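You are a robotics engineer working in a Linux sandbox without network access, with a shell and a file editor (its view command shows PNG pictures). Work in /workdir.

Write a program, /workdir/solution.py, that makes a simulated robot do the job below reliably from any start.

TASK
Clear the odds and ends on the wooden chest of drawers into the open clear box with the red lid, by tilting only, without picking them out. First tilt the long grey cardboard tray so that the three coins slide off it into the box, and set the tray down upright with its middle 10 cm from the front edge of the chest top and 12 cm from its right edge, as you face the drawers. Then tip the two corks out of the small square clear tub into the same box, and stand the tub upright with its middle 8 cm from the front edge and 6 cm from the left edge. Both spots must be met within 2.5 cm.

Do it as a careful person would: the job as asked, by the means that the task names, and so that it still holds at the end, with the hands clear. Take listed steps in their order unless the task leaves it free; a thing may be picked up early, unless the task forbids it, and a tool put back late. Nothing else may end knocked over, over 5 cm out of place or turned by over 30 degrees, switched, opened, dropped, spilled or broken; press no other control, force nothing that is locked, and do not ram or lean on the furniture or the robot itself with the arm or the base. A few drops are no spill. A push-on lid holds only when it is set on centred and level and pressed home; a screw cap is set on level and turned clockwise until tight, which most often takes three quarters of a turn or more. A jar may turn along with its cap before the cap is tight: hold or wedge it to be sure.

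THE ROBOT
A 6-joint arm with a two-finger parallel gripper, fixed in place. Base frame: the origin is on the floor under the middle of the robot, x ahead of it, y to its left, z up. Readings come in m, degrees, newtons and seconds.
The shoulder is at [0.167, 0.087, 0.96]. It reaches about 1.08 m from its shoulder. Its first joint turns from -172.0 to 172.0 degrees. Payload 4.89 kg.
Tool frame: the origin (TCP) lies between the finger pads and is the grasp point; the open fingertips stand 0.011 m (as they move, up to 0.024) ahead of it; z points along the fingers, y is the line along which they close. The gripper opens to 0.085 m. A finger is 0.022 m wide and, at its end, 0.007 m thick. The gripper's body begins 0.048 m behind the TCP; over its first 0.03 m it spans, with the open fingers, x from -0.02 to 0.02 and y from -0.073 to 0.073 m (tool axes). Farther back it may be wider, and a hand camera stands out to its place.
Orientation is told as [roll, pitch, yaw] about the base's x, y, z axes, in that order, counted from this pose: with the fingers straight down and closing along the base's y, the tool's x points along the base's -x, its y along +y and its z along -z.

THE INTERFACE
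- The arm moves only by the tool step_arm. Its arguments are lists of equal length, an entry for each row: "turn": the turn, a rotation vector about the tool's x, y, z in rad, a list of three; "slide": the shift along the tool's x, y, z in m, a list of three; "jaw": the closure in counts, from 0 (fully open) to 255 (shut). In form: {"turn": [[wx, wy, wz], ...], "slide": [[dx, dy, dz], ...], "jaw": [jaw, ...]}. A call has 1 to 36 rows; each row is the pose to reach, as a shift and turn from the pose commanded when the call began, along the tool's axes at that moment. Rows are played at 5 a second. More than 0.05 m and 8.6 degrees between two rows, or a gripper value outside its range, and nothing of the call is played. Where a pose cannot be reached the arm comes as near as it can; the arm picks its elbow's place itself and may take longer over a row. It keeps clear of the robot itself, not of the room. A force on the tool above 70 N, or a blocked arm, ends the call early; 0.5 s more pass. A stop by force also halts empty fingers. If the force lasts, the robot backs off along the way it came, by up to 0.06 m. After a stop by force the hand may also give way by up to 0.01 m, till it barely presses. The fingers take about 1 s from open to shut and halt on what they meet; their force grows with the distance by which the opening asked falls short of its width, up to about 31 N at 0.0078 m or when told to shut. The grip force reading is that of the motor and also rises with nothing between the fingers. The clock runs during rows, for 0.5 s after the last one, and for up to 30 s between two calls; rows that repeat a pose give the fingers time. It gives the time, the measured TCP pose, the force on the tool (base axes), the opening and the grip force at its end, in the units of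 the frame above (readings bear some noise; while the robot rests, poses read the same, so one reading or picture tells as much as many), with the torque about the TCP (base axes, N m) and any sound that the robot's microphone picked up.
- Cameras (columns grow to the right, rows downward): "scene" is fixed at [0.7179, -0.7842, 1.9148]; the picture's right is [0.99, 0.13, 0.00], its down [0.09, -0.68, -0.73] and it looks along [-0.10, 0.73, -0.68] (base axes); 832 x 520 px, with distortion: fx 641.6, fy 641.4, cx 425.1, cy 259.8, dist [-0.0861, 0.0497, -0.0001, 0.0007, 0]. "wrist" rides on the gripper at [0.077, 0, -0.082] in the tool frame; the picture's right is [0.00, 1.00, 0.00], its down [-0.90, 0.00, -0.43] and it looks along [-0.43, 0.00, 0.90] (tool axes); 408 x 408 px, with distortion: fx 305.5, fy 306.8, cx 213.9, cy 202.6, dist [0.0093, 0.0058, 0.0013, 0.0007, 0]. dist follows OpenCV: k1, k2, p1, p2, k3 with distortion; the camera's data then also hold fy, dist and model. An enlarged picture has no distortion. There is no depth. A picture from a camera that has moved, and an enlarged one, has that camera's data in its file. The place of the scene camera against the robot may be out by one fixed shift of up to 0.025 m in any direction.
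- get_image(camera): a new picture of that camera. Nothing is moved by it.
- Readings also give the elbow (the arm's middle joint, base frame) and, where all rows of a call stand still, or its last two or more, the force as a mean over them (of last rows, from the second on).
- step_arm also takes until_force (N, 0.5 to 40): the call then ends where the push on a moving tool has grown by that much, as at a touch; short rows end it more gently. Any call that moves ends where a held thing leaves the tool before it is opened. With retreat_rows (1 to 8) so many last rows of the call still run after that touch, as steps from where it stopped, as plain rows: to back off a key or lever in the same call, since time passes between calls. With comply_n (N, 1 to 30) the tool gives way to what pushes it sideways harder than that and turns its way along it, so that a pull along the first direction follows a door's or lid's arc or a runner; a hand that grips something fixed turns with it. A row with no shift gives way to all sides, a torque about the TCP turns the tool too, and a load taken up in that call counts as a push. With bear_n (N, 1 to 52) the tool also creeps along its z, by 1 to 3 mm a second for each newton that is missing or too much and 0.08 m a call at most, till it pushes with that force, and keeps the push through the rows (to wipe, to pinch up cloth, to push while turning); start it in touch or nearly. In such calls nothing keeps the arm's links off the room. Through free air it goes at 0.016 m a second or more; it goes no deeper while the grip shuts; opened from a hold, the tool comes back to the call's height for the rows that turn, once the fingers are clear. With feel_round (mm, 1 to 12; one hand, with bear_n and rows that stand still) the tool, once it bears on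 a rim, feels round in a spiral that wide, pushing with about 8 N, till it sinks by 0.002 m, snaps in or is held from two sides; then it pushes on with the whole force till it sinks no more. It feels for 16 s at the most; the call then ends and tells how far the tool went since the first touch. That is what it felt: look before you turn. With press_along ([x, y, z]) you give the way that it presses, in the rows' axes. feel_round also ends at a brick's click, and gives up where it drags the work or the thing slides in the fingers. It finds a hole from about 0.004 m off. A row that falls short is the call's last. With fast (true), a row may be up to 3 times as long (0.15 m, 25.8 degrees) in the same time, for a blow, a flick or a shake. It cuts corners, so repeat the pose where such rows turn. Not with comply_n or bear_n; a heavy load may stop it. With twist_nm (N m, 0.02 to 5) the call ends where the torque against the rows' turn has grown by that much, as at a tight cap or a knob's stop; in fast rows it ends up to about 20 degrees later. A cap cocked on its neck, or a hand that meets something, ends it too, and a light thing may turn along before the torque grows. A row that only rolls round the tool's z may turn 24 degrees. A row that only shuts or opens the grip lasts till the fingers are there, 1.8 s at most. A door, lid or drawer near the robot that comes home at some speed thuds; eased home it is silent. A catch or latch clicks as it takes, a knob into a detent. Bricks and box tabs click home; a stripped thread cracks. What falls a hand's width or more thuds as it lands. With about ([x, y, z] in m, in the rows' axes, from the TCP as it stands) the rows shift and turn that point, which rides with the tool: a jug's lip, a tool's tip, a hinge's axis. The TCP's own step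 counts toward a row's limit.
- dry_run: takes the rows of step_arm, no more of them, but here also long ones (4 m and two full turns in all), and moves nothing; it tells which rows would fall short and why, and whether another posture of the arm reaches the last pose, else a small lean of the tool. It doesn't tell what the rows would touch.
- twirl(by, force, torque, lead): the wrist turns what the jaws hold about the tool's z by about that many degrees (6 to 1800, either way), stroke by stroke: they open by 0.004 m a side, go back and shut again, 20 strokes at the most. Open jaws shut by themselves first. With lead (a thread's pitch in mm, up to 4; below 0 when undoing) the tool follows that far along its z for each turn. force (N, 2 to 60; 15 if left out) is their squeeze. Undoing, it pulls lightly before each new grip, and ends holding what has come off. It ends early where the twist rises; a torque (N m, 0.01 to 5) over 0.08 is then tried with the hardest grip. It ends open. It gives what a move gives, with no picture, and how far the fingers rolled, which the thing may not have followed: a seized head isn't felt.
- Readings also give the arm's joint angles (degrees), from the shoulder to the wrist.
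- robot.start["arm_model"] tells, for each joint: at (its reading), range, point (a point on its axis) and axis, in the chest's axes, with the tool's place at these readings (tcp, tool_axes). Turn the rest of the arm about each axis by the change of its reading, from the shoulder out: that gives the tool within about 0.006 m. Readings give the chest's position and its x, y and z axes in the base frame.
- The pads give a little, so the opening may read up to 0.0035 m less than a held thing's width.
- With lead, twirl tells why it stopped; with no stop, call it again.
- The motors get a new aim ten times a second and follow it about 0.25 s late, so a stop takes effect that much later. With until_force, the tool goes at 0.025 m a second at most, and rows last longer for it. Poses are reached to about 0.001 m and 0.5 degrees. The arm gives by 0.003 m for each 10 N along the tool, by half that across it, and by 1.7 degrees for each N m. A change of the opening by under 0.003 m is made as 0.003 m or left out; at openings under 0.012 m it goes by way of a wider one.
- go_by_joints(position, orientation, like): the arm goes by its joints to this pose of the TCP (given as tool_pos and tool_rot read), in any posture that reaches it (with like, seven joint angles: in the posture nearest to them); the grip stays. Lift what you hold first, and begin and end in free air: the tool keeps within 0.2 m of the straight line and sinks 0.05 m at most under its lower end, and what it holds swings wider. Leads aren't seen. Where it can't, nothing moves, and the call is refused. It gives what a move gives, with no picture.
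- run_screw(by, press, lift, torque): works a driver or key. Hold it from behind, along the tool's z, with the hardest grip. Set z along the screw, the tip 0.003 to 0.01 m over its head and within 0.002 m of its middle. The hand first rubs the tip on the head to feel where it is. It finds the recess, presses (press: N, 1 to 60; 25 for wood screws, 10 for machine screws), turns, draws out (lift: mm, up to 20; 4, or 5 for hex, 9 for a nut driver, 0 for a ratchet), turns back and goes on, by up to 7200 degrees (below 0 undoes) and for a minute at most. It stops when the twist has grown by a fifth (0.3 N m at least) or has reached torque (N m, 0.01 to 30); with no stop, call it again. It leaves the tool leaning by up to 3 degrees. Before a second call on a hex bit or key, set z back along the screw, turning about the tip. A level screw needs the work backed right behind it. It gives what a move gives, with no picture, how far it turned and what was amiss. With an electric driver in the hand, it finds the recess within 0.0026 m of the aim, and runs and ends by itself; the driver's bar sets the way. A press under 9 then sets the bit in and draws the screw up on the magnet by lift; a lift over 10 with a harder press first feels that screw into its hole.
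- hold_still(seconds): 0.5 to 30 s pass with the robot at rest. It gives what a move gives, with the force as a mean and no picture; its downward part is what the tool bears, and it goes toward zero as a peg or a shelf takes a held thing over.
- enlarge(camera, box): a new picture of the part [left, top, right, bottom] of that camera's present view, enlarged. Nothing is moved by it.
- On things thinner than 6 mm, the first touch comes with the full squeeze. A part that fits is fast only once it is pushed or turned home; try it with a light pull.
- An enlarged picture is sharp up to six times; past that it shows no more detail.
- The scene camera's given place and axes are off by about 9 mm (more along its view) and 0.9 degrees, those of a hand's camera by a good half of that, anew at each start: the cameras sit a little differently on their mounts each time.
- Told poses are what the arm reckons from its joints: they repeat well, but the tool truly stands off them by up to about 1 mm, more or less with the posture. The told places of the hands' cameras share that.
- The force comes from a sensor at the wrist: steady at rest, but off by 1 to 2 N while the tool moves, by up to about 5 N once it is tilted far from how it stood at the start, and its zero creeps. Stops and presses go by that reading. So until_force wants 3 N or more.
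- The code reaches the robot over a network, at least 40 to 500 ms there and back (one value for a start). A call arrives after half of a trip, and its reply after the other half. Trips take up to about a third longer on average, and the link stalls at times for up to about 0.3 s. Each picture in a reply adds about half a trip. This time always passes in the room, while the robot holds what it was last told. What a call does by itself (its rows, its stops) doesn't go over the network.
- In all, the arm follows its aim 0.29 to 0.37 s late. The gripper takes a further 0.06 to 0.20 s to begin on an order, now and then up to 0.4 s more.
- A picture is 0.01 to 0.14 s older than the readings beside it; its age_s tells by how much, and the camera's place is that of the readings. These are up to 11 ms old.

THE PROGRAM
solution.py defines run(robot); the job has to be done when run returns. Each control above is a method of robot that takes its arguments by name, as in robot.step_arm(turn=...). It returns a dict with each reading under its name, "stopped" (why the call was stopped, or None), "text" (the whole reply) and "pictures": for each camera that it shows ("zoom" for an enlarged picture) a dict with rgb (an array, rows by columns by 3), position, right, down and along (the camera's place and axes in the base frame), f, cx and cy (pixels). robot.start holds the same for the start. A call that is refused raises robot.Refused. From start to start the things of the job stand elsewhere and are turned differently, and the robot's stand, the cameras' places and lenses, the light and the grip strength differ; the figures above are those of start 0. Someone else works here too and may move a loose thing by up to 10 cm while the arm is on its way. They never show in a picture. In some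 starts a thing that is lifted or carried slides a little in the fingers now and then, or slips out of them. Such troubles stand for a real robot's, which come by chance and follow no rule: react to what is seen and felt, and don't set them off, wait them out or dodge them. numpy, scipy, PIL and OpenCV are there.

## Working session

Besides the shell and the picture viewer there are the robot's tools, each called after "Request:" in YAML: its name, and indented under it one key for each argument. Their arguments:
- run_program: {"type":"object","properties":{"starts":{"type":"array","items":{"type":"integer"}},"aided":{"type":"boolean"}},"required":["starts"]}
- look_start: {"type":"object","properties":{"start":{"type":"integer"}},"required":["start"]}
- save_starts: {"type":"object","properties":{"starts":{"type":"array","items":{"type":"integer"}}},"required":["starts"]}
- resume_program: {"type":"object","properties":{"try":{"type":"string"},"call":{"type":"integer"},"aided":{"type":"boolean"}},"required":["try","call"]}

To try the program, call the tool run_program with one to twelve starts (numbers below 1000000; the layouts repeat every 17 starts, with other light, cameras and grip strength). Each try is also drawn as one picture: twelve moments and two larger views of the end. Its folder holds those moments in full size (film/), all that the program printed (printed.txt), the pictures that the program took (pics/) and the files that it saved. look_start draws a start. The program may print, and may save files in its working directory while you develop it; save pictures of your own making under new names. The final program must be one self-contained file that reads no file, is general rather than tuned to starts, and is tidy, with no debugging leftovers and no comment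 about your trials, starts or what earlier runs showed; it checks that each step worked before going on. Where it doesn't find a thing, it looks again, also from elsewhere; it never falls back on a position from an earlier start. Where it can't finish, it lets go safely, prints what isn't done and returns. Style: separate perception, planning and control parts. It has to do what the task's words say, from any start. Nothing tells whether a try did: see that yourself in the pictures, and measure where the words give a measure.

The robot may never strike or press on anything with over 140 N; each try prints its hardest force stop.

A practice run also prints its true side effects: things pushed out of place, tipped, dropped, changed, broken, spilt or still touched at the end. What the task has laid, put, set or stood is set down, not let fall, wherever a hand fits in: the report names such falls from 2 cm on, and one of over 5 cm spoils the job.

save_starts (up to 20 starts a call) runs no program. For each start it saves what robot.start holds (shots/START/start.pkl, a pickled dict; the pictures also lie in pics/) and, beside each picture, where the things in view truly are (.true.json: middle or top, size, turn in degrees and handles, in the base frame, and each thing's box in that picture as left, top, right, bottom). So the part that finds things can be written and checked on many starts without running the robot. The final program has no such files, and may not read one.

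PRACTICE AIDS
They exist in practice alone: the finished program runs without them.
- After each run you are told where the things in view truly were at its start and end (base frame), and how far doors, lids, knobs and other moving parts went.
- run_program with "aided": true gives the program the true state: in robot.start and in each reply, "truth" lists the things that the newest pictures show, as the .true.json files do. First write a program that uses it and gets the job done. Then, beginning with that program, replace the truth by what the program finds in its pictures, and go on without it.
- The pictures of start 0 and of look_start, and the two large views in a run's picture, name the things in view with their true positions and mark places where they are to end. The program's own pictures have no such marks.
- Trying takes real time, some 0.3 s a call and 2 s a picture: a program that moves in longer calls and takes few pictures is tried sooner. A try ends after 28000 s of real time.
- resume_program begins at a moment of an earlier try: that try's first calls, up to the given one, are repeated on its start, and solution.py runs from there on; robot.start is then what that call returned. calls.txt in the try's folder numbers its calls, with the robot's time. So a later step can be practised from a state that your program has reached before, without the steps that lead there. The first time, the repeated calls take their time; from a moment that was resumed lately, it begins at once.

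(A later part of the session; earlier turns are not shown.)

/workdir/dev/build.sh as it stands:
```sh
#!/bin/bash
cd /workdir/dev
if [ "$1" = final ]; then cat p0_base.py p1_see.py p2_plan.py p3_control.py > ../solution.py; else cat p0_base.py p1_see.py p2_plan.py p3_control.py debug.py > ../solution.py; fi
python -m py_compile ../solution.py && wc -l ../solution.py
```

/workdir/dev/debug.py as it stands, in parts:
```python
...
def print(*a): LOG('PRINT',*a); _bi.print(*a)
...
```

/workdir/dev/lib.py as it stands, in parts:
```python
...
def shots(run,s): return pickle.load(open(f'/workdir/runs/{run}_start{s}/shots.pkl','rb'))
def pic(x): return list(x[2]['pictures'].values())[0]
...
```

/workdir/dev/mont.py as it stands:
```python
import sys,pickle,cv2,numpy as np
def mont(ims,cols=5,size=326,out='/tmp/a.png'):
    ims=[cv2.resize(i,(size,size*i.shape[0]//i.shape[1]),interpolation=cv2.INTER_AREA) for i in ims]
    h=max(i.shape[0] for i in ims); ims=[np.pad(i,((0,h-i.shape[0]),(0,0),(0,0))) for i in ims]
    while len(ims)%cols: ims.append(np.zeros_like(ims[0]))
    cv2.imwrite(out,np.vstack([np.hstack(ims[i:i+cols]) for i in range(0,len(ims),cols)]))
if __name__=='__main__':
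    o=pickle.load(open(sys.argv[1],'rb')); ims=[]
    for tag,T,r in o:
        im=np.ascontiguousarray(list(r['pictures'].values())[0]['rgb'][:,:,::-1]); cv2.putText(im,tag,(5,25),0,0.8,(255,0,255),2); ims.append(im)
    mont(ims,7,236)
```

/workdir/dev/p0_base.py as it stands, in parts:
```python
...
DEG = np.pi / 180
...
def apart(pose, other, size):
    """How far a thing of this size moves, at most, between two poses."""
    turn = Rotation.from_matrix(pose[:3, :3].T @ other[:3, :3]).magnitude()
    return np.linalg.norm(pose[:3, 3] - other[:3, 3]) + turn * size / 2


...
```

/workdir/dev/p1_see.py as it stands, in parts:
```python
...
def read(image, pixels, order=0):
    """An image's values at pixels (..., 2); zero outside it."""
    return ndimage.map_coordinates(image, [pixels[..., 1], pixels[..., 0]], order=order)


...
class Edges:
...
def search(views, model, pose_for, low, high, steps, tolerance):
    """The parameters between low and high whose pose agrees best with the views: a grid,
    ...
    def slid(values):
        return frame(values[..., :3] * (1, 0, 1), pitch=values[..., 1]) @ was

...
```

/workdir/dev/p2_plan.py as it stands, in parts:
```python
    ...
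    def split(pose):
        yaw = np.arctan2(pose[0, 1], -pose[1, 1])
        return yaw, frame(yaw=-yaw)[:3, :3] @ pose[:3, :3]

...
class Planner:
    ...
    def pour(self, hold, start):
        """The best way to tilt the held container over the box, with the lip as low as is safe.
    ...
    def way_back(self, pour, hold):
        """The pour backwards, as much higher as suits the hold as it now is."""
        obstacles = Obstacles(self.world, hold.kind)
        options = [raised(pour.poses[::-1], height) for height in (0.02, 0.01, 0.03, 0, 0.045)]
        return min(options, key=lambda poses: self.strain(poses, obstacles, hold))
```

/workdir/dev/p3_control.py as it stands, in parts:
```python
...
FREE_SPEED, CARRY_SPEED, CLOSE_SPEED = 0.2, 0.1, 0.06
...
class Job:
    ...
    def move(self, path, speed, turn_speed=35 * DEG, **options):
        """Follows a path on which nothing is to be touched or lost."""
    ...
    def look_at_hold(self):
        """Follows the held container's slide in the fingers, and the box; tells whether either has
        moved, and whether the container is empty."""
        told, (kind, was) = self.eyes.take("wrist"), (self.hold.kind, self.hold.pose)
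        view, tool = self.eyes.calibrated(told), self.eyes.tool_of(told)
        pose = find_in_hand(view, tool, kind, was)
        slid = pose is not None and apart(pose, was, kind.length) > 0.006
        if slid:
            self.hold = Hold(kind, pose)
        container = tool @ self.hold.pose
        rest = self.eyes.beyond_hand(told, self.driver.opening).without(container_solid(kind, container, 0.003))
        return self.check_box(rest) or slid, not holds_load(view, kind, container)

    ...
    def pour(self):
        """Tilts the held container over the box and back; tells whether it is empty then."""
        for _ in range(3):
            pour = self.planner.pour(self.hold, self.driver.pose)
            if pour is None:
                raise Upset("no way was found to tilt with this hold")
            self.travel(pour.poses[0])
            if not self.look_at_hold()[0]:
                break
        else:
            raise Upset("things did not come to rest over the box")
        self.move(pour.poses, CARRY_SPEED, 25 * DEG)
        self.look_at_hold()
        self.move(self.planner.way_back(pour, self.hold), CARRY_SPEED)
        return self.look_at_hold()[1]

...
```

Request:
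run_program:
  starts: [0,1,2]
  aided: true

```text
start 0: the program ran to its end; ended at 153 s after 58 calls; force stops 0; side effects: none; picture: runs/010_start0/film.png
truly, at the start (base frame, m): egg tray middle [0.93, 0.01, 0.896], turned -90.0 degrees; leftovers box middle [0.85, 0.21, 0.925], turned -90.0 degrees; coin middle [0.93, -0.025, 0.89], turned -90.0 degrees; coin middle [0.93, 0.01, 0.89], turned -90.0 degrees; coin middle [0.93, 0.045, 0.89], turned -90.0 degrees; small tub middle [0.76, 0.38, 0.9], turned -90.0 degrees; cork middle [0.773, 0.38, 0.909], turned -90.0 degrees; cork middle [0.747, 0.38, 0.909], turned -90.0 degrees
truly, at the end (base frame, m): egg tray middle [0.779, 0.031, 0.896], turned -91.0 degrees; leftovers box middle [0.85, 0.21, 0.925], turned -90.0 degrees; coin middle [0.804, 0.237, 0.89], turned 116.0 degrees; coin middle [0.848, 0.225, 0.89], turned 137.0 degrees; coin middle [0.825, 0.202, 0.89], turned 92.0 degrees; small tub middle [0.763, 0.448, 0.9], turned -90.0 degrees; cork middle [0.869, 0.207, 0.899], turned 107.0 degrees; cork middle [0.898, 0.162, 0.899], turned -109.0 degrees; fuse board cover middle [1.016, 0.205, 1.42], turned to 0.0 degrees (shut 0.0, open 110.0); sockets breaker middle [1.039, 0.16, 1.426], turned to 60.0 degrees (shut 0.0, open 60.0); cooker breaker middle [1.039, 0.26, 1.426], turned to 60.0 degrees (shut 0.0, open 60.0); leftovers box lid middle [0.958, 0.21, 1.036], turned to 115.0 degrees (shut 0.0, open 115.0); battery charger plug middle [1.09, 0.26, 1.185], turned -90.0 degrees
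truly, parts that move: fuse board cover turns from 0 (shut) to 110 (open) degrees: 0 at the start, 0 to 0 on the way, 0 at the end; cooker breaker turns from 0 (shut) to 60 (open) degrees: 60 at the start, 60 to 60 on the way, 60 at the end; sockets breaker turns from 0 (shut) to 60 (open) degrees: 60 at the start, 60 to 60 on the way, 60 at the end; leftovers box lid turns from 0 (shut) to 115 (open) degrees: 115 at the start, 115 to 115 on the way, 115 at the end; hall chest top drawer slides from 0 (shut) to 290 (open) mm: 0 at the start, 0 to 0 on the way, 0 at the end; hall chest second drawer slides from 0 (shut) to 290 (open) mm: 0 at the start, 0 to 0 on the way, 0 at the end; sprung minus contact slides from 0 (shut) to 3 (open) mm: -0 at the start, -0 to -0 on the way, -0 at the end; hall light switch slides from 0 (shut) to 3 (open) mm: -0 at the start, -0 to -0 on the way, -0 at the end
Done.

start 1: the program ran to its end; ended at 417 s after 145 calls; force stops 0; side effects: none; picture: runs/010_start1/film.png
truly, at the start (base frame, m): egg tray middle [0.88, 0.01, 0.896], turned -90.0 degrees; leftovers box middle [0.8, 0.21, 0.925], turned -90.0 degrees; coin middle [0.88, -0.025, 0.89], turned -90.0 degrees; coin middle [0.88, 0.01, 0.89], turned -90.0 degrees; coin middle [0.88, 0.045, 0.89], turned -90.0 degrees; hall chest top top [0.73, 0.21, 0.885], turned -90.0 degrees; small tub middle [0.71, 0.38, 0.9], turned -90.0 degrees; cork middle [0.723, 0.38, 0.909], turned -90.0 degrees; cork middle [0.697, 0.38, 0.909], turned -90.0 degrees
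truly, at the end (base frame, m): egg tray middle [0.729, 0.032, 0.896], turned -90.0 degrees; leftovers box middle [0.8, 0.21, 0.925], turned -90.0 degrees; coin middle [0.773, 0.193, 0.89], turned 38.0 degrees; coin middle [0.743, 0.218, 0.89], turned -100.0 degrees; coin middle [0.761, 0.173, 0.891], turned -85.0 degrees; hall chest top top [0.73, 0.21, 0.885], turned -90.0 degrees; small tub middle [0.711, 0.449, 0.9], turned -90.0 degrees; cork middle [0.802, 0.183, 0.909], turned 175.0 degrees; cork middle [0.811, 0.162, 0.909], turned -151.0 degrees; fuse board cover middle [0.966, 0.205, 1.42], turned to 0.0 degrees (shut 0.0, open 110.0); sockets breaker middle [0.989, 0.16, 1.426], turned to 60.0 degrees (shut 0.0, open 60.0); leftovers box lid middle [0.908, 0.21, 1.036], turned to 115.0 degrees (shut 0.0, open 115.0); battery charger plug middle [1.04, 0.26, 1.185], turned -90.0 degrees
truly, parts that move: fuse board cover turns from 0 (shut) to 110 (open) degrees: 0 at the start, 0 to 0 on the way, 0 at the end; sockets breaker turns from 0 (shut) to 60 (open) degrees: 60 at the start, 60 to 60 on the way, 60 at the end; leftovers box lid turns from 0 (shut) to 115 (open) degrees: 115 at the start, 115 to 115 on the way, 115 at the end; hall chest top drawer slides from 0 (shut) to 290 (open) mm: 0 at the start, 0 to 0 on the way, 0 at the end; hall chest second drawer slides from 0 (shut) to 290 (open) mm: 0 at the start, 0 to 0 on the way, 0 at the end; hall light switch slides from 0 (shut) to 3 (open) mm: -0 at the start, -0 to -0 on the way, -0 at the end; sprung minus contact slides from 0 (shut) to 3 (open) mm: -0 at the start, -0 to -0 on the way, -0 at the end
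Note: the box is not where it was; looking again.
Note: the box is not where it was; looking again.
Note: the box is not where it was; looking again.
Note: the box is not where it was; looking again.
Done.

start 2: the program ran to its end; ended at 178 s after 55 calls; force stops 0; side effects: none; picture: runs/010_start2/film.png
truly, at the start (base frame, m): egg tray middle [0.88, -0.04, 0.896], turned -90.0 degrees; leftovers box middle [0.8, 0.16, 0.925], turned -90.0 degrees; coin middle [0.88, -0.075, 0.89], turned -90.0 degrees; coin middle [0.88, -0.04, 0.89], turned -90.0 degrees; coin middle [0.88, -0.005, 0.89], turned -90.0 degrees; hall chest top top [0.73, 0.16, 0.885], turned -90.0 degrees; small tub middle [0.71, 0.33, 0.9], turned -90.0 degrees; cork middle [0.723, 0.33, 0.909], turned -90.0 degrees; cork middle [0.697, 0.33, 0.909], turned -90.0 degrees
truly, at the end (base frame, m): egg tray middle [0.732, -0.018, 0.896], turned -90.0 degrees; leftovers box middle [0.8, 0.16, 0.925], turned -90.0 degrees; coin middle [0.783, 0.178, 0.89], turned -151.0 degrees; coin middle [0.741, 0.111, 0.89], turned 15.0 degrees; coin middle [0.822, 0.152, 0.89], turned -128.0 degrees; hall chest top top [0.73, 0.16, 0.885], turned -90.0 degrees; small tub middle [0.715, 0.398, 0.9], turned -90.0 degrees; cork middle [0.813, 0.176, 0.899], turned 146.0 degrees; cork middle [0.843, 0.112, 0.899], turned 20.0 degrees; fuse board cover middle [0.966, 0.156, 1.42], turned to 0.0 degrees (shut 0.0, open 110.0); sockets breaker middle [0.989, 0.11, 1.426], turned to 60.0 degrees (shut 0.0, open 60.0); cooker breaker middle [0.989, 0.21, 1.426], turned to 60.0 degrees (shut 0.0, open 60.0); leftovers box lid middle [0.908, 0.16, 1.036], turned to 115.0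 degrees (shut 0.0, open 115.0); battery charger plug middle [1.04, 0.21, 1.185], turned -90.0 degrees
truly, parts that move: fuse board cover turns from 0 (shut) to 110 (open) degrees: 0 at the start, 0 to 0 on the way, 0 at the end; cooker breaker turns from 0 (shut) to 60 (open) degrees: 60 at the start, 60 to 60 on the way, 60 at the end; sockets breaker turns from 0 (shut) to 60 (open) degrees: 60 at the start, 60 to 60 on the way, 60 at the end; leftovers box lid turns from 0 (shut) to 115 (open) degrees: 115 at the start, 115 to 115 on the way, 115 at the end; hall chest top drawer slides from 0 (shut) to 290 (open) mm: 0 at the start, 0 to 0 on the way, 0 at the end; hall chest second drawer slides from 0 (shut) to 290 (open) mm: 0 at the start, 0 to 0 on the way, 0 at the end; hall light switch slides from 0 (shut) to 3 (open) mm: -0 at the start, -0 to -0 on the way, -0 at the end; sprung minus contact slides from 0 (shut) to 3 (open) mm: -0 at the start, -0 to -0 on the way, -0 at the end
Done.
```

```bash
cd /workdir && grep -v "^  step" runs/010_start1/log.txt | cut -c1-200 | head -60; grep -E "HAND|STOP|HEARD" runs/010_start0/log.txt | cut -c1-220
```

```text
  pic 0 spot_box/find_chest 
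  pic 1 look_down/find_chest 
  pic 2 look_down/find_chest 
CHEST (array([629., -89., 882.]), np.float64(-0.0), 599, 426, array([800., 210., 882.]))
CONT tray [881  10 882] h90.1 t0.0 err [ 0.8  0.  -2.6] truetilt 0
CONT tub [709 383 882] h1.1 t0.0 err [-0.9  3.2 -2.6] truetilt 0
  pic 3 look_at/pick_up 
CONT tray [880   9 885] h90.0 t0.0 err [-0.5 -0.7  0.3] truetilt 0
LOAD tray True
  pic 4 look_at/pick_up 
CONT tray [879  10 884] h90.2 t0.0 err [-1.   0.4 -1. ] truetilt 0
LOAD tray True
  pic 5 look_at_hold/pick_up 
HAND tray [879  10 954] h89.3 t0.7 err [-1.4 -0.5 -0.4] truetilt 1 slide [-0.3  0.1 -1. ] turn 0.3 apart 2.0
LOAD tray True
  pic 6 look_at_hold/pour 
HAND tray [799 105 995] h90.6 t0.6 err [-1.  -0.1 -0.4] truetilt 0 slide [-0.4  0.8 -0.7] turn -0.6 apart 1.9
LOAD tray True
  pic 7 look_at_hold/pour 
HAND tray NONE 
LOAD tray True
  pic 8 look_at_hold/pour 
HAND tray [ 800  106 1015] h89.9 t0.6 err [-2.2 -0.4  0.1] truetilt 0 slide [-0.6  0.7 -0.7] turn -0.6 apart 2.1
LOAD tray False
  pic 9 look_at_hold/set_down 
HAND tray [728  31 951] h90.0 t1.3 err [-1.  -0.5  0.1] truetilt 1 slide [-0.5  1.  -0.4] turn -1.0 apart 2.7
LOAD tray False
  pic 10 look_at/set_down 
CONT tray [728  31 885] h89.7 t0.0 err [-1.  -0.6  0.3] truetilt 0
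LOAD tray False
  pic 11 look_at/pick_up 
CONT tub [708 381 884] h0.2 t0.0 err [-2.4  0.6 -1. ] truetilt 0
LOAD tub True
  pic 12 look_at/pick_up 
CONT tub [708 381 884] h0.2 t0.0 err [-2.4  0.6 -1.1] truetilt 0
LOAD tub True
  pic 13 look_at_hold/pick_up 
HAND tub [708 381 953] h0.4 t0.3 err [-2.6  1.  -1.4] truetilt 0 slide [ 1.3  0.1 -0.5] turn -0.0 apart 1.6
LOAD tub True
  pic 14 look_at_hold/pour 
HAND tub [751 224 996] h-14.5 t0.4 err [-2.   2.  -1.7] truetilt 1 slide [ 1.2 -0.2 -0.9] turn -0.4 apart 1.7
LOAD tub True
  pic 15 look_at_hold/pour 
HAND tub NONE 
BOX None {'name': 'leftovers box', 'centre': [0.8, 0.21, 0.925], 'size': [0.15, 0.15, 0.08], 'yaw': -90.0, 'tilt': 0, 'foot_top_z': [0.885, 0.965]}
PRINT Note: the box is not where it was; looking again.
  pic 16 look_down/<genexpr> 
  pic 17 look_down/<genexpr> 
CONT tray [729  32 882] h89.7 t0.0 err [ 0.1 -0.5 -2.6] truetilt 0
CONT tub [710 383 882] h0.4 t0.0 err [-1.4  2.8 -2.6] truetilt 0
  pic 18 look_at/pick_up 
CONT tub [709 381 884] h-0.0 t0.0 err [-2.5  0.7 -1.4] truetilt 0
LOAD tub False
  pic 19 look_at/pick_up 
CONT tub [709 381 884] h0.0 t0.0 err [-2.3  0.8 -1. ] truetilt 0
LOAD tub False
  pic 20 look_at_hold/pick_up 
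HAND tub [708 382 954] h0.2 t0.6 err [-3.1  0.5 -1.2] truetilt 0 slide [0.6 0.1 0.3] turn 0.3 apart 1.0
LOAD tub False
  pic 21 look_at_hold/pour 
HAND tray [916   6 953] h90.2 t1.4 err [ 1.1 -2.9 -1.2] truetilt 0 slide [ 0.2  0.5 -2.3] turn 1.4 apart 4.6
HAND tray [825 107 996] h75.3 t1.6 err [ 1.2 -2.6 -2.3] truetilt 0 slide [ 0.7  0.7 -3.3] turn 1.7 apart 6.1
HAND tray [823 104 998] h74.6 t0.5 err [ 0.2 -2.3 -1.7] truetilt 2 slide [-0.   0.1  0.3] turn -0.3 apart 0.7
  step 53.6 20 jaw 74 [0.8017, 0.2195, 1.0136] [162.3, -88.4, -176.9] op 0.0636 8.0 F [-2.0, -3.0, -0.9]  HEARD thud
HAND tray NONE 
HAND tray [ 825  109 1007] h75.0 t2.3 err [ 0.8 -2.9 -2.7] truetilt 0 slide [ 0.9  3.  -1.4] turn 2.4 apart 7.9
HAND tray [781  26 950] h89.5 t0.7 err [ 0.9 -3.1 -2.4] truetilt 3 slide [ 0.1 -0.7 -5. ] turn -0.5 apart 6.0
HAND tray [780  27 955] h89.4 t0.4 err [ 1.2 -3.2 -1.7] truetilt 3 slide [-0.   0.1  0.3] turn -0.2 apart 0.6
  step 78.2 22 jaw 74 [0.7795, 0.0172, 0.9166] [0.6, 41.8, -90.5] op 0.0636 8.5 F [-1.4, -1.6, 0.8] STOP stopped in row 17: the force on the tool changed by as much as was asked; the commanded pose now lies on the r 
HAND tub [760 378 955] h0.1 t1.6 err [-0.  -1.6  0.1] truetilt 0 slide [ 0.3 -0.  -0.4] turn 1.5 apart 1.7
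HAND tub [ 807  232 1001] h-29.9 t1.4 err [-0.9 -1.1 -0.1] truetilt 0 slide [ 0.1 -0.2 -0.6] turn -1.5 apart 1.7
  step 121.6 20 jaw 99 [0.8499, 0.2058, 1.0626] [0.7, -80.3, 59.1] op 0.06 21.3 F [-3.7, -3.1, -0.5]  HEARD thud
HAND tub NONE 
HAND tub [ 806  232 1020] h-29.9 t0.7 err [-1.4 -1.1 -1. ] truetilt 0 slide [ 0.1 -0.1 -1. ] turn -0.4 apart 1.3
HAND tub [764 446 955] h-0.3 t1.9 err [-0.8 -2.  -0.5] truetilt 0 slide [ 0.4 -0.  -0.9] turn 1.7 apart 2.2
  step 143.1 22 jaw 99 [0.7538, 0.447, 0.9084] [-0.1, 55.1, 179.6] op 0.06 21.6 F [-1.3, -1.9, 0.6] STOP stopped in row 17: the force on the tool changed by as much as was asked; the commanded pose now lies on the r 
```

```bash
cd /workdir/dev && cat > show.py <<'E'
# usage: show.py RUN START idx idx ...   (or 'all')
from lib import *
sh,meas,st=pickle.load(open(f'/workdir/runs/{sys.argv[1]}_start{sys.argv[2]}/shots.pkl','rb'))
idx=range(len(sh)) if sys.argv[3]=='all' else map(int,sys.argv[3:])
ims=[]
for i in idx:
    im=np.ascontiguousarray(pic(sh[i])['rgb'][:,:,::-1]); cv2.putText(im,f'{i} {sh[i][0][-16:]}',(5,25),0,0.8,(255,0,255),2); ims.append(im)
n=len(ims); mont(ims,min(n,4) if n<=8 else 7,380 if n<=8 else 230)
E
python show.py 010 1 6 7 14 15
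```

```text
(no output)
```

View /tmp/a.png

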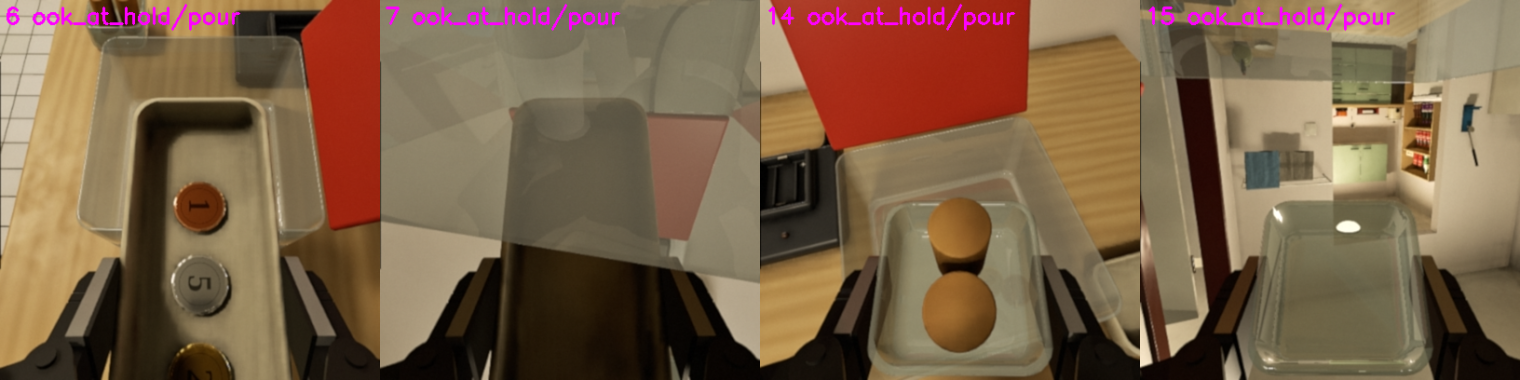

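```bash
cd /workdir/dev && python - <<'E'
s=open('p3_control.py').read()
s=s.replace("""        self.move(pour.poses, CARRY_SPEED, 25 * DEG)
        self.look_at_hold()
""","""        self.move(pour.poses, CARRY_SPEED, 25 * DEG)
""").replace("apart(pose, was, kind.length) > 0.006\n        if slid","apart(pose, was, kind.length) > 0.008\n        if slid")
open('p3_control.py','w').write(s)
s=open('p2_plan.py').read()
s=s.replace('"""The pour backwards, as much higher as suits the hold as it now is."""','"""The pour backwards, a little higher if the arm allows, as the hold may have slid."""')
open('p2_plan.py','w').write(s)
E
cat > summ.py <<'E'
import sys,glob,re
for d in sorted(glob.glob(f'/workdir/runs/{sys.argv[1]}_start*'),key=lambda p:int(p.split('start')[-1])):
    L=open(d+'/log.txt').read().split('\n'); ev=[]; pic=''; gf=[]
    for i,l in enumerate(L):
        if l.startswith('  pic'): pic=l.split()[1]+':'+l.split()[2].split('/')[-1]
        m=re.search(r'HAND (\w+) .*truetilt (\d+) slide (\[.*\]) turn (\S+) apart (\S+)',l) or re.search(r'HAND (\w+) .* t(\S+) slide (\[.*\]) turn (\S+) apart (\S+)',l)
        if m and float(m[5])>8: ev.append(f'{pic} {m[1]} slid {m[3]} {m[4]}deg (true tilt {m[2]})')
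        if 'NONE' in l or l.startswith(('BOX','MOVED','PRINT')) and 'Done.' not in l: ev.append(pic+' '+l[:90])
        if 'HEARD' in l and 'thud' not in l: ev.append(l[l.index('HEARD'):])
        if 'STOP' in l and 'by as much as' not in l: ev.append(l.split()[1]+' '+l[l.index('STOP'):][:70])
        m=re.search(r'jaw (7\d) .* op (\S+) (\S+)',l)
        if m: gf.append((float(m[3]),float(m[2])))
    print(d.split('start')[-1],'grip',max(gf) if gf else None,' | '.join(re.sub(r' +',' ',e) for e in ev))
E
./build.sh
```

```text
1348 ../solution.py
```

Request:
run_program:
  starts: [3,4,6,9,11,12,13,14,15,16]
  aided: true

```text
start 3: the program ran to its end; ended at 154 s after 54 calls; force stops 0; side effects: none; picture: runs/011_start3/film.png
truly, at the start (base frame, m): egg tray middle [0.93, 0.01, 0.896], turned -90.0 degrees; leftovers box middle [0.85, 0.21, 0.925], turned -90.0 degrees; coin middle [0.93, -0.025, 0.89], turned -90.0 degrees; coin middle [0.93, 0.01, 0.89], turned -90.0 degrees; coin middle [0.93, 0.045, 0.89], turned -90.0 degrees; hall chest top top [0.78, 0.21, 0.885], turned -90.0 degrees; small tub middle [0.76, 0.38, 0.9], turned -90.0 degrees; cork middle [0.773, 0.38, 0.909], turned -90.0 degrees; cork middle [0.747, 0.38, 0.909], turned -90.0 degrees
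truly, at the end (base frame, m): egg tray middle [0.78, 0.032, 0.896], turned -90.0 degrees; leftovers box middle [0.85, 0.21, 0.925], turned -90.0 degrees; coin middle [0.8, 0.161, 0.89], turned -153.0 degrees; coin middle [0.853, 0.227, 0.89], turned 147.0 degrees; coin middle [0.817, 0.205, 0.89], turned -61.0 degrees; hall chest top top [0.78, 0.21, 0.885], turned -90.0 degrees; small tub middle [0.765, 0.442, 0.9], turned -90.0 degrees; cork middle [0.885, 0.22, 0.899], turned 135.0 degrees; cork middle [0.836, 0.252, 0.899], turned -18.0 degrees; fuse board cover middle [1.016, 0.205, 1.42], turned to 0.0 degrees (shut 0.0, open 110.0); sockets breaker middle [1.039, 0.16, 1.426], turned to 60.0 degrees (shut 0.0, open 60.0); leftovers box lid middle [0.958, 0.21, 1.036], turned to 115.0 degrees (shut 0.0, open 115.0); battery charger plug middle [1.09, 0.26, 1.185], turned -90.0 degrees
truly, parts that move: fuse board cover turns from 0 (shut) to 110 (open) degrees: 0 at the start, 0 to 0 on the way, 0 at the end; sockets breaker turns from 0 (shut) to 60 (open) degrees: 60 at the start, 60 to 60 on the way, 60 at the end; leftovers box lid turns from 0 (shut) to 115 (open) degrees: 115 at the start, 115 to 115 on the way, 115 at the end; hall chest top drawer slides from 0 (shut) to 290 (open) mm: 0 at the start, 0 to 0 on the way, 0 at the end; hall chest second drawer slides from 0 (shut) to 290 (open) mm: 0 at the start, 0 to 0 on the way, 0 at the end; sprung minus contact slides from 0 (shut) to 3 (open) mm: -0 at the start, -0 to -0 on the way, -0 at the end; hall light switch slides from 0 (shut) to 3 (open) mm: -0 at the start, -0 to -0 on the way, -0 at the end
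Done.

start 4: the program ran to its end; ended at 137 s after 51 calls; force stops 0; side effects: none; picture: runs/011_start4/film.png
truly, at the start (base frame, m): egg tray middle [0.88, 0.01, 0.896], turned -90.0 degrees; leftovers box middle [0.8, 0.21, 0.925], turned -90.0 degrees; coin middle [0.88, -0.025, 0.89], turned -90.0 degrees; coin middle [0.88, 0.01, 0.89], turned -90.0 degrees; coin middle [0.88, 0.045, 0.89], turned -90.0 degrees; hall chest top top [0.73, 0.21, 0.885], turned -90.0 degrees; small tub middle [0.71, 0.38, 0.9], turned -90.0 degrees; cork middle [0.723, 0.38, 0.909], turned -90.0 degrees; cork middle [0.697, 0.38, 0.909], turned -90.0 degrees
truly, at the end (base frame, m): egg tray middle [0.73, 0.031, 0.896], turned -90.0 degrees; leftovers box middle [0.8, 0.21, 0.925], turned -90.0 degrees; coin middle [0.791, 0.192, 0.89], turned -38.0 degrees; coin middle [0.748, 0.199, 0.89], turned -168.0 degrees; coin middle [0.818, 0.219, 0.89], turned 4.0 degrees; hall chest top top [0.73, 0.21, 0.885], turned -90.0 degrees; small tub middle [0.714, 0.448, 0.9], turned -90.0 degrees; cork middle [0.785, 0.19, 0.901], turned 44.0 degrees; cork middle [0.752, 0.165, 0.899], turned 157.0 degrees; fuse board cover middle [0.966, 0.205, 1.42], turned to 0.0 degrees (shut 0.0, open 110.0); sockets breaker middle [0.989, 0.16, 1.426], turned to 60.0 degrees (shut 0.0, open 60.0); cooker breaker middle [0.989, 0.26, 1.426], turned to 60.0 degrees (shut 0.0, open 60.0); leftovers box lid middle [0.908, 0.21, 1.036], turned to 115.0 degrees (shut 0.0, open 115.0); battery charger plug middle [1.04, 0.26, 1.185], turned -90.0 degrees
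truly, parts that move: fuse board cover turns from 0 (shut) to 110 (open) degrees: 0 at the start, 0 to 0 on the way, 0 at the end; cooker breaker turns from 0 (shut) to 60 (open) degrees: 60 at the start, 60 to 60 on the way, 60 at the end; sockets breaker turns from 0 (shut) to 60 (open) degrees: 60 at the start, 60 to 60 on the way, 60 at the end; leftovers box lid turns from 0 (shut) to 115 (open) degrees: 115 at the start, 115 to 115 on the way, 115 at the end; hall chest top drawer slides from 0 (shut) to 290 (open) mm: 0 at the start, 0 to 0 on the way, 0 at the end; hall chest second drawer slides from 0 (shut) to 290 (open) mm: 0 at the start, 0 to 0 on the way, 0 at the end; hall light switch slides from 0 (shut) to 3 (open) mm: -0 at the start, -0 to -0 on the way, -0 at the end; sprung minus contact slides from 0 (shut) to 3 (open) mm: -0 at the start, -0 to -0 on the way, -0 at the end
Done.

start 6: the program ran to its end; ended at 134 s after 52 calls; force stops 0; side effects: none; picture: runs/011_start6/film.png
truly, at the start (base frame, m): egg tray middle [0.93, 0.01, 0.896], turned -90.0 degrees; leftovers box middle [0.85, 0.21, 0.925], turned -90.0 degrees; coin middle [0.93, -0.025, 0.89], turned -90.0 degrees; coin middle [0.93, 0.01, 0.89], turned -90.0 degrees; coin middle [0.93, 0.045, 0.89], turned -90.0 degrees; hall chest top top [0.78, 0.21, 0.885], turned -90.0 degrees; small tub middle [0.76, 0.38, 0.9], turned -90.0 degrees; cork middle [0.773, 0.38, 0.909], turned -90.0 degrees; cork middle [0.747, 0.38, 0.909], turned -90.0 degrees
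truly, at the end (base frame, m): egg tray middle [0.78, 0.029, 0.896], turned -91.0 degrees; leftovers box middle [0.85, 0.21, 0.925], turned -90.0 degrees; coin middle [0.847, 0.24, 0.89], turned -52.0 degrees; coin middle [0.804, 0.189, 0.89], turned -67.0 degrees; coin middle [0.854, 0.201, 0.89], turned -34.0 degrees; hall chest top top [0.78, 0.21, 0.885], turned -90.0 degrees; small tub middle [0.763, 0.448, 0.9], turned -90.0 degrees; cork middle [0.866, 0.156, 0.899], turned 112.0 degrees; cork middle [0.827, 0.172, 0.899], turned -12.0 degrees; fuse board cover middle [1.016, 0.206, 1.42], turned to 0.0 degrees (shut 0.0, open 110.0); cooker breaker middle [1.039, 0.26, 1.426], turned to 60.0 degrees (shut 0.0, open 60.0); leftovers box lid middle [0.958, 0.21, 1.036], turned to 115.0 degrees (shut 0.0, open 115.0); battery charger plug middle [1.09, 0.26, 1.185], turned -90.0 degrees
truly, parts that move: fuse board cover turns from 0 (shut) to 110 (open) degrees: 0 at the start, 0 to 0 on the way, 0 at the end; cooker breaker turns from 0 (shut) to 60 (open) degrees: 60 at the start, 60 to 60 on the way, 60 at the end; leftovers box lid turns from 0 (shut) to 115 (open) degrees: 115 at the start, 115 to 115 on the way, 115 at the end; hall chest top drawer slides from 0 (shut) to 290 (open) mm: 0 at the start, 0 to 0 on the way, 0 at the end; hall chest second drawer slides from 0 (shut) to 290 (open) mm: 0 at the start, 0 to 0 on the way, 0 at the end; sprung minus contact slides from 0 (shut) to 3 (open) mm: -0 at the start, -0 to -0 on the way, -0 at the end; hall light switch slides from 0 (shut) to 3 (open) mm: -0 at the start, -0 to -0 on the way, -0 at the end
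Done.

start 9: the program ran to its end; ended at 150 s after 52 calls; force stops 0; side effects: none; picture: runs/011_start9/film.png
truly, at the start (base frame, m): egg tray middle [0.93, 0.01, 0.896], turned -90.0 degrees; leftovers box middle [0.85, 0.21, 0.925], turned -90.0 degrees; coin middle [0.93, -0.025, 0.89], turned -90.0 degrees; coin middle [0.93, 0.01, 0.89], turned -90.0 degrees; coin middle [0.93, 0.045, 0.89], turned -90.0 degrees; hall chest top top [0.78, 0.21, 0.885], turned -90.0 degrees; small tub middle [0.76, 0.38, 0.9], turned -90.0 degrees; cork middle [0.773, 0.38, 0.909], turned -90.0 degrees; cork middle [0.747, 0.38, 0.909], turned -90.0 degrees
truly, at the end (base frame, m): egg tray middle [0.781, 0.028, 0.896], turned -90.0 degrees; leftovers box middle [0.85, 0.21, 0.925], turned -90.0 degrees; coin middle [0.817, 0.165, 0.89], turned 23.0 degrees; coin middle [0.811, 0.253, 0.89], turned -118.0 degrees; coin middle [0.792, 0.209, 0.89], turned -155.0 degrees; hall chest top top [0.78, 0.21, 0.885], turned -90.0 degrees; small tub middle [0.762, 0.448, 0.9], turned -90.0 degrees; cork middle [0.892, 0.187, 0.899], turned 81.0 degrees; cork middle [0.816, 0.246, 0.901], turned 10.0 degrees; fuse board cover middle [1.016, 0.205, 1.42], turned to 0.0 degrees (shut 0.0, open 110.0); cooker breaker middle [1.039, 0.26, 1.426], turned to 60.0 degrees (shut 0.0, open 60.0); leftovers box lid middle [0.958, 0.21, 1.036], turned to 115.0 degrees (shut 0.0, open 115.0); battery charger plug middle [1.09, 0.26, 1.185], turned -90.0 degrees
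truly, parts that move: fuse board cover turns from 0 (shut) to 110 (open) degrees: 0 at the start, 0 to 0 on the way, 0 at the end; cooker breaker turns from 0 (shut) to 60 (open) degrees: 60 at the start, 60 to 60 on the way, 60 at the end; leftovers box lid turns from 0 (shut) to 115 (open) degrees: 115 at the start, 115 to 115 on the way, 115 at the end; hall chest top drawer slides from 0 (shut) to 290 (open) mm: 0 at the start, 0 to 0 on the way, 0 at the end; hall chest second drawer slides from 0 (shut) to 290 (open) mm: 0 at the start, 0 to 0 on the way, 0 at the end; sprung minus contact slides from 0 (shut) to 3 (open) mm: -0 at the start, -0 to -0 on the way, -0 at the end; hall light switch slides from 0 (shut) to 3 (open) mm: -0 at the start, -0 to -0 on the way, -0 at the end
Done.

start 11: the program ran to its end; ended at 165 s after 53 calls; force stops 0; side effects: none; picture: runs/011_start11/film.png
truly, at the start (base frame, m): egg tray middle [0.88, -0.04, 0.896], turned -90.0 degrees; leftovers box middle [0.8, 0.16, 0.925], turned -90.0 degrees; coin middle [0.88, -0.075, 0.89], turned -90.0 degrees; coin middle [0.88, -0.04, 0.89], turned -90.0 degrees; coin middle [0.88, -0.005, 0.89], turned -90.0 degrees; hall chest top top [0.73, 0.16, 0.885], turned -90.0 degrees; small tub middle [0.71, 0.33, 0.9], turned -90.0 degrees; cork middle [0.723, 0.33, 0.909], turned -90.0 degrees; cork middle [0.697, 0.33, 0.909], turned -90.0 degrees
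truly, at the end (base frame, m): egg tray middle [0.732, -0.02, 0.896], turned -90.0 degrees; leftovers box middle [0.8, 0.16, 0.925], turned -90.0 degrees; coin middle [0.814, 0.203, 0.89], turned 147.0 degrees; coin middle [0.78, 0.177, 0.89], turned 133.0 degrees; coin middle [0.745, 0.184, 0.89], turned 157.0 degrees; hall chest top top [0.73, 0.16, 0.885], turned -90.0 degrees; small tub middle [0.713, 0.399, 0.9], turned -90.0 degrees; cork middle [0.804, 0.136, 0.909], turned -138.0 degrees; cork middle [0.836, 0.11, 0.899], turned 26.0 degrees; fuse board cover middle [0.966, 0.155, 1.42], turned to 0.0 degrees (shut 0.0, open 110.0); sockets breaker middle [0.989, 0.11, 1.426], turned to 60.0 degrees (shut 0.0, open 60.0); leftovers box lid middle [0.908, 0.16, 1.036], turned to 115.0 degrees (shut 0.0, open 115.0); battery charger plug middle [1.04, 0.21, 1.185], turned -90.0 degrees
truly, parts that move: fuse board cover turns from 0 (shut) to 110 (open) degrees: 0 at the start, 0 to 0 on the way, 0 at the end; sockets breaker turns from 0 (shut) to 60 (open) degrees: 60 at the start, 60 to 60 on the way, 60 at the end; leftovers box lid turns from 0 (shut) to 115 (open) degrees: 115 at the start, 115 to 115 on the way, 115 at the end; hall chest top drawer slides from 0 (shut) to 290 (open) mm: 0 at the start, 0 to 0 on the way, 0 at the end; hall chest second drawer slides from 0 (shut) to 290 (open) mm: 0 at the start, 0 to 0 on the way, 0 at the end; hall light switch slides from 0 (shut) to 3 (open) mm: -0 at the start, -0 to -0 on the way, -0 at the end; sprung minus contact slides from 0 (shut) to 3 (open) mm: -0 at the start, -0 to -0 on the way, -0 at the end
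Done.

start 12: the program ran to its end; ended at 135 s after 51 calls; force stops 0; side effects: none; picture: runs/011_start12/film.png
truly, at the start (base frame, m): egg tray middle [0.88, 0.01, 0.896], turned -90.0 degrees; leftovers box middle [0.8, 0.21, 0.925], turned -90.0 degrees; coin middle [0.88, -0.025, 0.89], turned -90.0 degrees; coin middle [0.88, 0.01, 0.89], turned -90.0 degrees; coin middle [0.88, 0.045, 0.89], turned -90.0 degrees; hall chest top top [0.73, 0.21, 0.885], turned -90.0 degrees; small tub middle [0.71, 0.38, 0.9], turned -90.0 degrees; cork middle [0.723, 0.38, 0.909], turned -90.0 degrees; cork middle [0.697, 0.38, 0.909], turned -90.0 degrees
truly, at the end (base frame, m): egg tray middle [0.732, 0.029, 0.896], turned -90.0 degrees; leftovers box middle [0.8, 0.21, 0.925], turned -90.0 degrees; coin middle [0.774, 0.202, 0.89], turned 27.0 degrees; coin middle [0.858, 0.198, 0.89], turned 179.0 degrees; coin middle [0.833, 0.205, 0.89], turned -150.0 degrees; hall chest top top [0.73, 0.21, 0.885], turned -90.0 degrees; small tub middle [0.714, 0.448, 0.9], turned -90.0 degrees; cork middle [0.78, 0.194, 0.901], turned 76.0 degrees; cork middle [0.763, 0.161, 0.899], turned 159.0 degrees; fuse board cover middle [0.966, 0.205, 1.42], turned to 0.0 degrees (shut 0.0, open 110.0); cooker breaker middle [0.989, 0.26, 1.426], turned to 60.0 degrees (shut 0.0, open 60.0); leftovers box lid middle [0.908, 0.21, 1.036], turned to 115.0 degrees (shut 0.0, open 115.0); battery charger plug middle [1.04, 0.26, 1.185], turned -90.0 degrees
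truly, parts that move: fuse board cover turns from 0 (shut) to 110 (open) degrees: 0 at the start, 0 to 0 on the way, 0 at the end; cooker breaker turns from 0 (shut) to 60 (open) degrees: 60 at the start, 60 to 60 on the way, 60 at the end; leftovers box lid turns from 0 (shut) to 115 (open) degrees: 115 at the start, 115 to 115 on the way, 115 at the end; hall chest top drawer slides from 0 (shut) to 290 (open) mm: 0 at the start, 0 to 0 on the way, 0 at the end; hall chest second drawer slides from 0 (shut) to 290 (open) mm: 0 at the start, 0 to 0 on the way, 0 at the end; hall light switch slides from 0 (shut) to 3 (open) mm: -0 at the start, -0 to -0 on the way, -0 at the end; sprung minus contact slides from 0 (shut) to 3 (open) mm: -0 at the start, -0 to -0 on the way, -0 at the end
Done.

start 13: the program ran to its end; ended at 229 s after 69 calls; force stops 0; side effects: none; picture: runs/011_start13/film.png
truly, at the start (base frame, m): egg tray middle [0.88, -0.04, 0.896], turned -90.0 degrees; leftovers box middle [0.8, 0.16, 0.925], turned -90.0 degrees; coin middle [0.88, -0.075, 0.89], turned -90.0 degrees; coin middle [0.88, -0.04, 0.89], turned -90.0 degrees; coin middle [0.88, -0.005, 0.89], turned -90.0 degrees; hall chest top top [0.73, 0.16, 0.885], turned -90.0 degrees; small tub middle [0.71, 0.33, 0.9], turned -90.0 degrees; cork middle [0.723, 0.33, 0.909], turned -90.0 degrees; cork middle [0.697, 0.33, 0.909], turned -90.0 degrees
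truly, at the end (base frame, m): egg tray middle [0.728, -0.02, 0.896], turned -90.0 degrees; leftovers box middle [0.8, 0.16, 0.925], turned -90.0 degrees; coin middle [0.789, 0.186, 0.89], turned 162.0 degrees; coin middle [0.741, 0.176, 0.89], turned 116.0 degrees; coin middle [0.797, 0.147, 0.89], turned 172.0 degrees; hall chest top top [0.73, 0.16, 0.885], turned -90.0 degrees; small tub middle [0.711, 0.398, 0.9], turned -91.0 degrees; cork middle [0.845, 0.146, 0.899], turned 68.0 degrees; cork middle [0.747, 0.116, 0.899], turned 149.0 degrees; leftovers box lid middle [0.908, 0.16, 1.036], turned to 115.0 degrees (shut 0.0, open 115.0); battery charger plug middle [1.04, 0.21, 1.185], turned -90.0 degrees; sprung minus contact middle [0.877, 0.3, 0.91], slid to -0.0 (shut 0.0, open 0.003); fuse board cover middle [0.966, 0.155, 1.42], turned to 0.0 degrees (shut 0.0, open 110.0); battery charger cord middle [1.013, 0.212, 0.983]; sockets breaker middle [0.989, 0.11, 1.426], turned to 60.0 degrees (shut 0.0, open 60.0); battery charger middle [0.89, 0.3, 0.899], turned -90.0 degrees
truly, parts that move: fuse board cover turns from 0 (shut) to 110 (open) degrees: 0 at the start, 0 to 0 on the way, 0 at the end; cooker breaker turns from 0 (shut) to 60 (open) degrees: 60 at the start, 60 to 60 on the way, 60 at the end; sockets breaker turns from 0 (shut) to 60 (open) degrees: 60 at the start, 60 to 60 on the way, 60 at the end; leftovers box lid turns from 0 (shut) to 115 (open) degrees: 115 at the start, 115 to 115 on the way, 115 at the end; hall chest top drawer slides from 0 (shut) to 290 (open) mm: 0 at the start, 0 to 0 on the way, 0 at the end; hall chest second drawer slides from 0 (shut) to 290 (open) mm: 0 at the start, 0 to 0 on the way, 0 at the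 end; hall light switch slides from 0 (shut) to 3 (open) mm: -0 at the start, -0 to -0 on the way, -0 at the end; sprung minus contact slides from 0 (shut) to 3 (open) mm: -0 at the start, -0 to -0 on the way, -0 at the end
Stopping: the box or a container was not found standing on the chest.
Not done: standing the tray on its spot.

start 14: the program ran to its end; ended at 161 s after 55 calls; force stops 0; side effects: none; picture: runs/011_start14/film.png
truly, at the start (base frame, m): egg tray middle [0.88, -0.04, 0.896], turned -90.0 degrees; leftovers box middle [0.8, 0.16, 0.925], turned -90.0 degrees; coin middle [0.88, -0.075, 0.89], turned -90.0 degrees; coin middle [0.88, -0.04, 0.89], turned -90.0 degrees; coin middle [0.88, -0.005, 0.89], turned -90.0 degrees; hall chest top top [0.73, 0.16, 0.885], turned -90.0 degrees; small tub middle [0.71, 0.33, 0.9], turned -90.0 degrees; cork middle [0.723, 0.33, 0.909], turned -90.0 degrees; cork middle [0.697, 0.33, 0.909], turned -90.0 degrees
truly, at the end (base frame, m): egg tray middle [0.732, -0.018, 0.896], turned -90.0 degrees; leftovers box middle [0.8, 0.16, 0.925], turned -90.0 degrees; coin middle [0.753, 0.193, 0.891], turned 96.0 degrees; coin middle [0.744, 0.151, 0.89], turned -9.0 degrees; coin middle [0.767, 0.207, 0.89], turned 6.0 degrees; hall chest top top [0.73, 0.16, 0.885], turned -90.0 degrees; small tub middle [0.713, 0.399, 0.9], turned -90.0 degrees; cork middle [0.819, 0.139, 0.899], turned -117.0 degrees; cork middle [0.849, 0.158, 0.909], turned -84.0 degrees; fuse board cover middle [0.966, 0.155, 1.42], turned to 0.0 degrees (shut 0.0, open 110.0); sockets breaker middle [0.989, 0.11, 1.426], turned to 60.0 degrees (shut 0.0, open 60.0); cooker breaker middle [0.989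, 0.21, 1.426], turned to 60.0 degrees (shut 0.0, open 60.0); leftovers box lid middle [0.908, 0.16, 1.036], turned to 115.0 degrees (shut 0.0, open 115.0); battery charger plug middle [1.04, 0.21, 1.185], turned -90.0 degrees
truly, parts that move: fuse board cover turns from 0 (shut) to 110 (open) degrees: 0 at the start, 0 to 0 on the way, 0 at the end; cooker breaker turns from 0 (shut) to 60 (open) degrees: 60 at the start, 60 to 60 on the way, 60 at the end; sockets breaker turns from 0 (shut) to 60 (open) degrees: 60 at the start, 60 to 60 on the way, 60 at the end; leftovers box lid turns from 0 (shut) to 115 (open) degrees: 115 at the start, 115 to 115 on the way, 115 at the end; hall chest top drawer slides from 0 (shut) to 290 (open) mm: 0 at the start, 0 to 0 on the way, 0 at the end; hall chest second drawer slides from 0 (shut) to 290 (open) mm: 0 at the start, 0 to 0 on the way, 0 at the end; hall light switch slides from 0 (shut) to 3 (open) mm: -0 at the start, -0 to -0 on the way, -0 at the end; sprung minus contact slides from 0 (shut) to 3 (open) mm: -0 at the start, -0 to -0 on the way, -0 at the end
Done.

start 15: the program ran to its end; ended at 165 s after 53 calls; force stops 0; side effects: none; picture: runs/011_start15/film.png
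truly, at the start (base frame, m): egg tray middle [0.88, -0.04, 0.896], turned -90.0 degrees; leftovers box middle [0.8, 0.16, 0.925], turned -90.0 degrees; coin middle [0.88, -0.075, 0.89], turned -90.0 degrees; coin middle [0.88, -0.04, 0.89], turned -90.0 degrees; coin middle [0.88, -0.005, 0.89], turned -90.0 degrees; hall chest top top [0.73, 0.16, 0.885], turned -90.0 degrees; small tub middle [0.71, 0.33, 0.9], turned -90.0 degrees; cork middle [0.723, 0.33, 0.909], turned -90.0 degrees; cork middle [0.697, 0.33, 0.909], turned -90.0 degrees
truly, at the end (base frame, m): egg tray middle [0.731, -0.019, 0.896], turned -90.0 degrees; leftovers box middle [0.8, 0.16, 0.925], turned -90.0 degrees; coin middle [0.773, 0.104, 0.89], turned -107.0 degrees; coin middle [0.759, 0.185, 0.89], turned 164.0 degrees; coin middle [0.808, 0.166, 0.89], turned 158.0 degrees; hall chest top top [0.73, 0.16, 0.885], turned -90.0 degrees; small tub middle [0.713, 0.399, 0.9], turned -90.0 degrees; cork middle [0.783, 0.112, 0.901], turned -179.0 degrees; cork middle [0.856, 0.115, 0.899], turned -175.0 degrees; fuse board cover middle [0.966, 0.155, 1.42], turned to 0.0 degrees (shut 0.0, open 110.0); leftovers box lid middle [0.908, 0.16, 1.036], turned to 115.0 degrees (shut 0.0, open 115.0); battery charger plug middle [1.04, 0.21, 1.185], turned -90.0 degrees
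truly, parts that move: fuse board cover turns from 0 (shut) to 110 (open) degrees: 0 at the start, 0 to 0 on the way, 0 at the end; leftovers box lid turns from 0 (shut) to 115 (open) degrees: 115 at the start, 115 to 115 on the way, 115 at the end; hall chest top drawer slides from 0 (shut) to 290 (open) mm: 0 at the start, 0 to 0 on the way, 0 at the end; hall chest second drawer slides from 0 (shut) to 290 (open) mm: 0 at the start, 0 to 0 on the way, 0 at the end; hall light switch slides from 0 (shut) to 3 (open) mm: -0 at the start, -0 to -0 on the way, -0 at the end; sprung minus contact slides from 0 (shut) to 3 (open) mm: -0 at the start, -0 to -0 on the way, -0 at the end
Done.

start 16: the program ran to its end; ended at 165 s after 55 calls; force stops 0; side effects: none; picture: runs/011_start16/film.png
truly, at the start (base frame, m): egg tray middle [0.88, -0.04, 0.896], turned -90.0 degrees; leftovers box middle [0.8, 0.16, 0.925], turned -90.0 degrees; coin middle [0.88, -0.075, 0.89], turned -90.0 degrees; coin middle [0.88, -0.04, 0.89], turned -90.0 degrees; coin middle [0.88, -0.005, 0.89], turned -90.0 degrees; hall chest top top [0.73, 0.16, 0.885], turned -90.0 degrees; small tub middle [0.71, 0.33, 0.9], turned -90.0 degrees; cork middle [0.723, 0.33, 0.909], turned -90.0 degrees; cork middle [0.697, 0.33, 0.909], turned -90.0 degrees
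truly, at the end (base frame, m): egg tray middle [0.732, -0.021, 0.896], turned -90.0 degrees; leftovers box middle [0.8, 0.16, 0.925], turned -90.0 degrees; coin middle [0.765, 0.207, 0.89], turned -43.0 degrees; coin middle [0.763, 0.171, 0.89], turned 140.0 degrees; coin middle [0.841, 0.136, 0.89], turned 56.0 degrees; hall chest top top [0.73, 0.16, 0.885], turned -90.0 degrees; small tub middle [0.711, 0.398, 0.9], turned -90.0 degrees; cork middle [0.791, 0.156, 0.909], turned -170.0 degrees; cork middle [0.811, 0.148, 0.909], turned -78.0 degrees; fuse board cover middle [0.966, 0.155, 1.42], turned to 0.0 degrees (shut 0.0, open 110.0); sockets breaker middle [0.989, 0.11, 1.426], turned to 60.0 degrees (shut 0.0, open 60.0); cooker breaker middle [0.989, 0.21, 1.426], turned to 60.0 degrees (shut 0.0, open 60.0); leftovers box lid middle [0.908, 0.16, 1.036], turned to 115.0 degrees (shut 0.0, open 115.0)
truly, parts that move: fuse board cover turns from 0 (shut) to 110 (open) degrees: 0 at the start, 0 to 0 on the way, 0 at the end; cooker breaker turns from 0 (shut) to 60 (open) degrees: 60 at the start, 60 to 60 on the way, 60 at the end; sockets breaker turns from 0 (shut) to 60 (open) degrees: 60 at the start, 60 to 60 on the way, 60 at the end; leftovers box lid turns from 0 (shut) to 115 (open) degrees: 115 at the start, 115 to 115 on the way, 115 at the end; hall chest top drawer slides from 0 (shut) to 290 (open) mm: 0 at the start, 0 to 0 on the way, 0 at the end; hall chest second drawer slides from 0 (shut) to 290 (open) mm: 0 at the start, 0 to 0 on the way, 0 at the end; sprung minus contact slides from 0 (shut) to 3 (open) mm: -0 at the start, -0 to -0 on the way, -0 at the end
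Done.
```

```bash
cd /workdir/dev && python summ.py 011
```

```text
3 grip (9.8, 0.0635) 6:pour tray slid [-0. 1. -8.9] -0.5deg (true tilt 0)
4 grip (11.1, 0.0636) 
6 grip (10.8, 0.0631) 7:pour tray slid [ 2. 8. -3.1] 5.5deg (true tilt 3)
9 grip (11.3, 0.0635) 7:pour tray slid [ 1.9 9.3 -11. ] 0.3deg (true tilt 2)
11 grip (8.1, 0.0635) 
12 grip (11.0, 0.0637) 5:pick_up tray slid [ 0.1 -0.4 -4.6] 2.5deg (true tilt 0)
13 grip (9.7, 0.0636) 18:<genexpr> CONT tray NONE | 20:<genexpr> CONT tray NONE | 22:<genexpr> PRINT Stopping: the box or a container was not found standing on the chest. | 22:<genexpr> PRINT Not done: standing the tray on its spot.
14 grip (12.1, 0.0632) 8:set_down tray slid [-0.5 4.6 -5.3] -3.5deg (true tilt 4) | 15:pour tub slid [ 4.8 -2.5 -12.1] 6.0deg (true tilt 5)
15 grip (9.0, 0.0636) 
16 grip (10.5, 0.0632) 5:pick_up tray slid [ 0.2 1.6 -5.1] 1.9deg (true tilt 1) | 15:set_down tub slid [ 0.2 0. -8. ] 0.8deg (true tilt 0)
```

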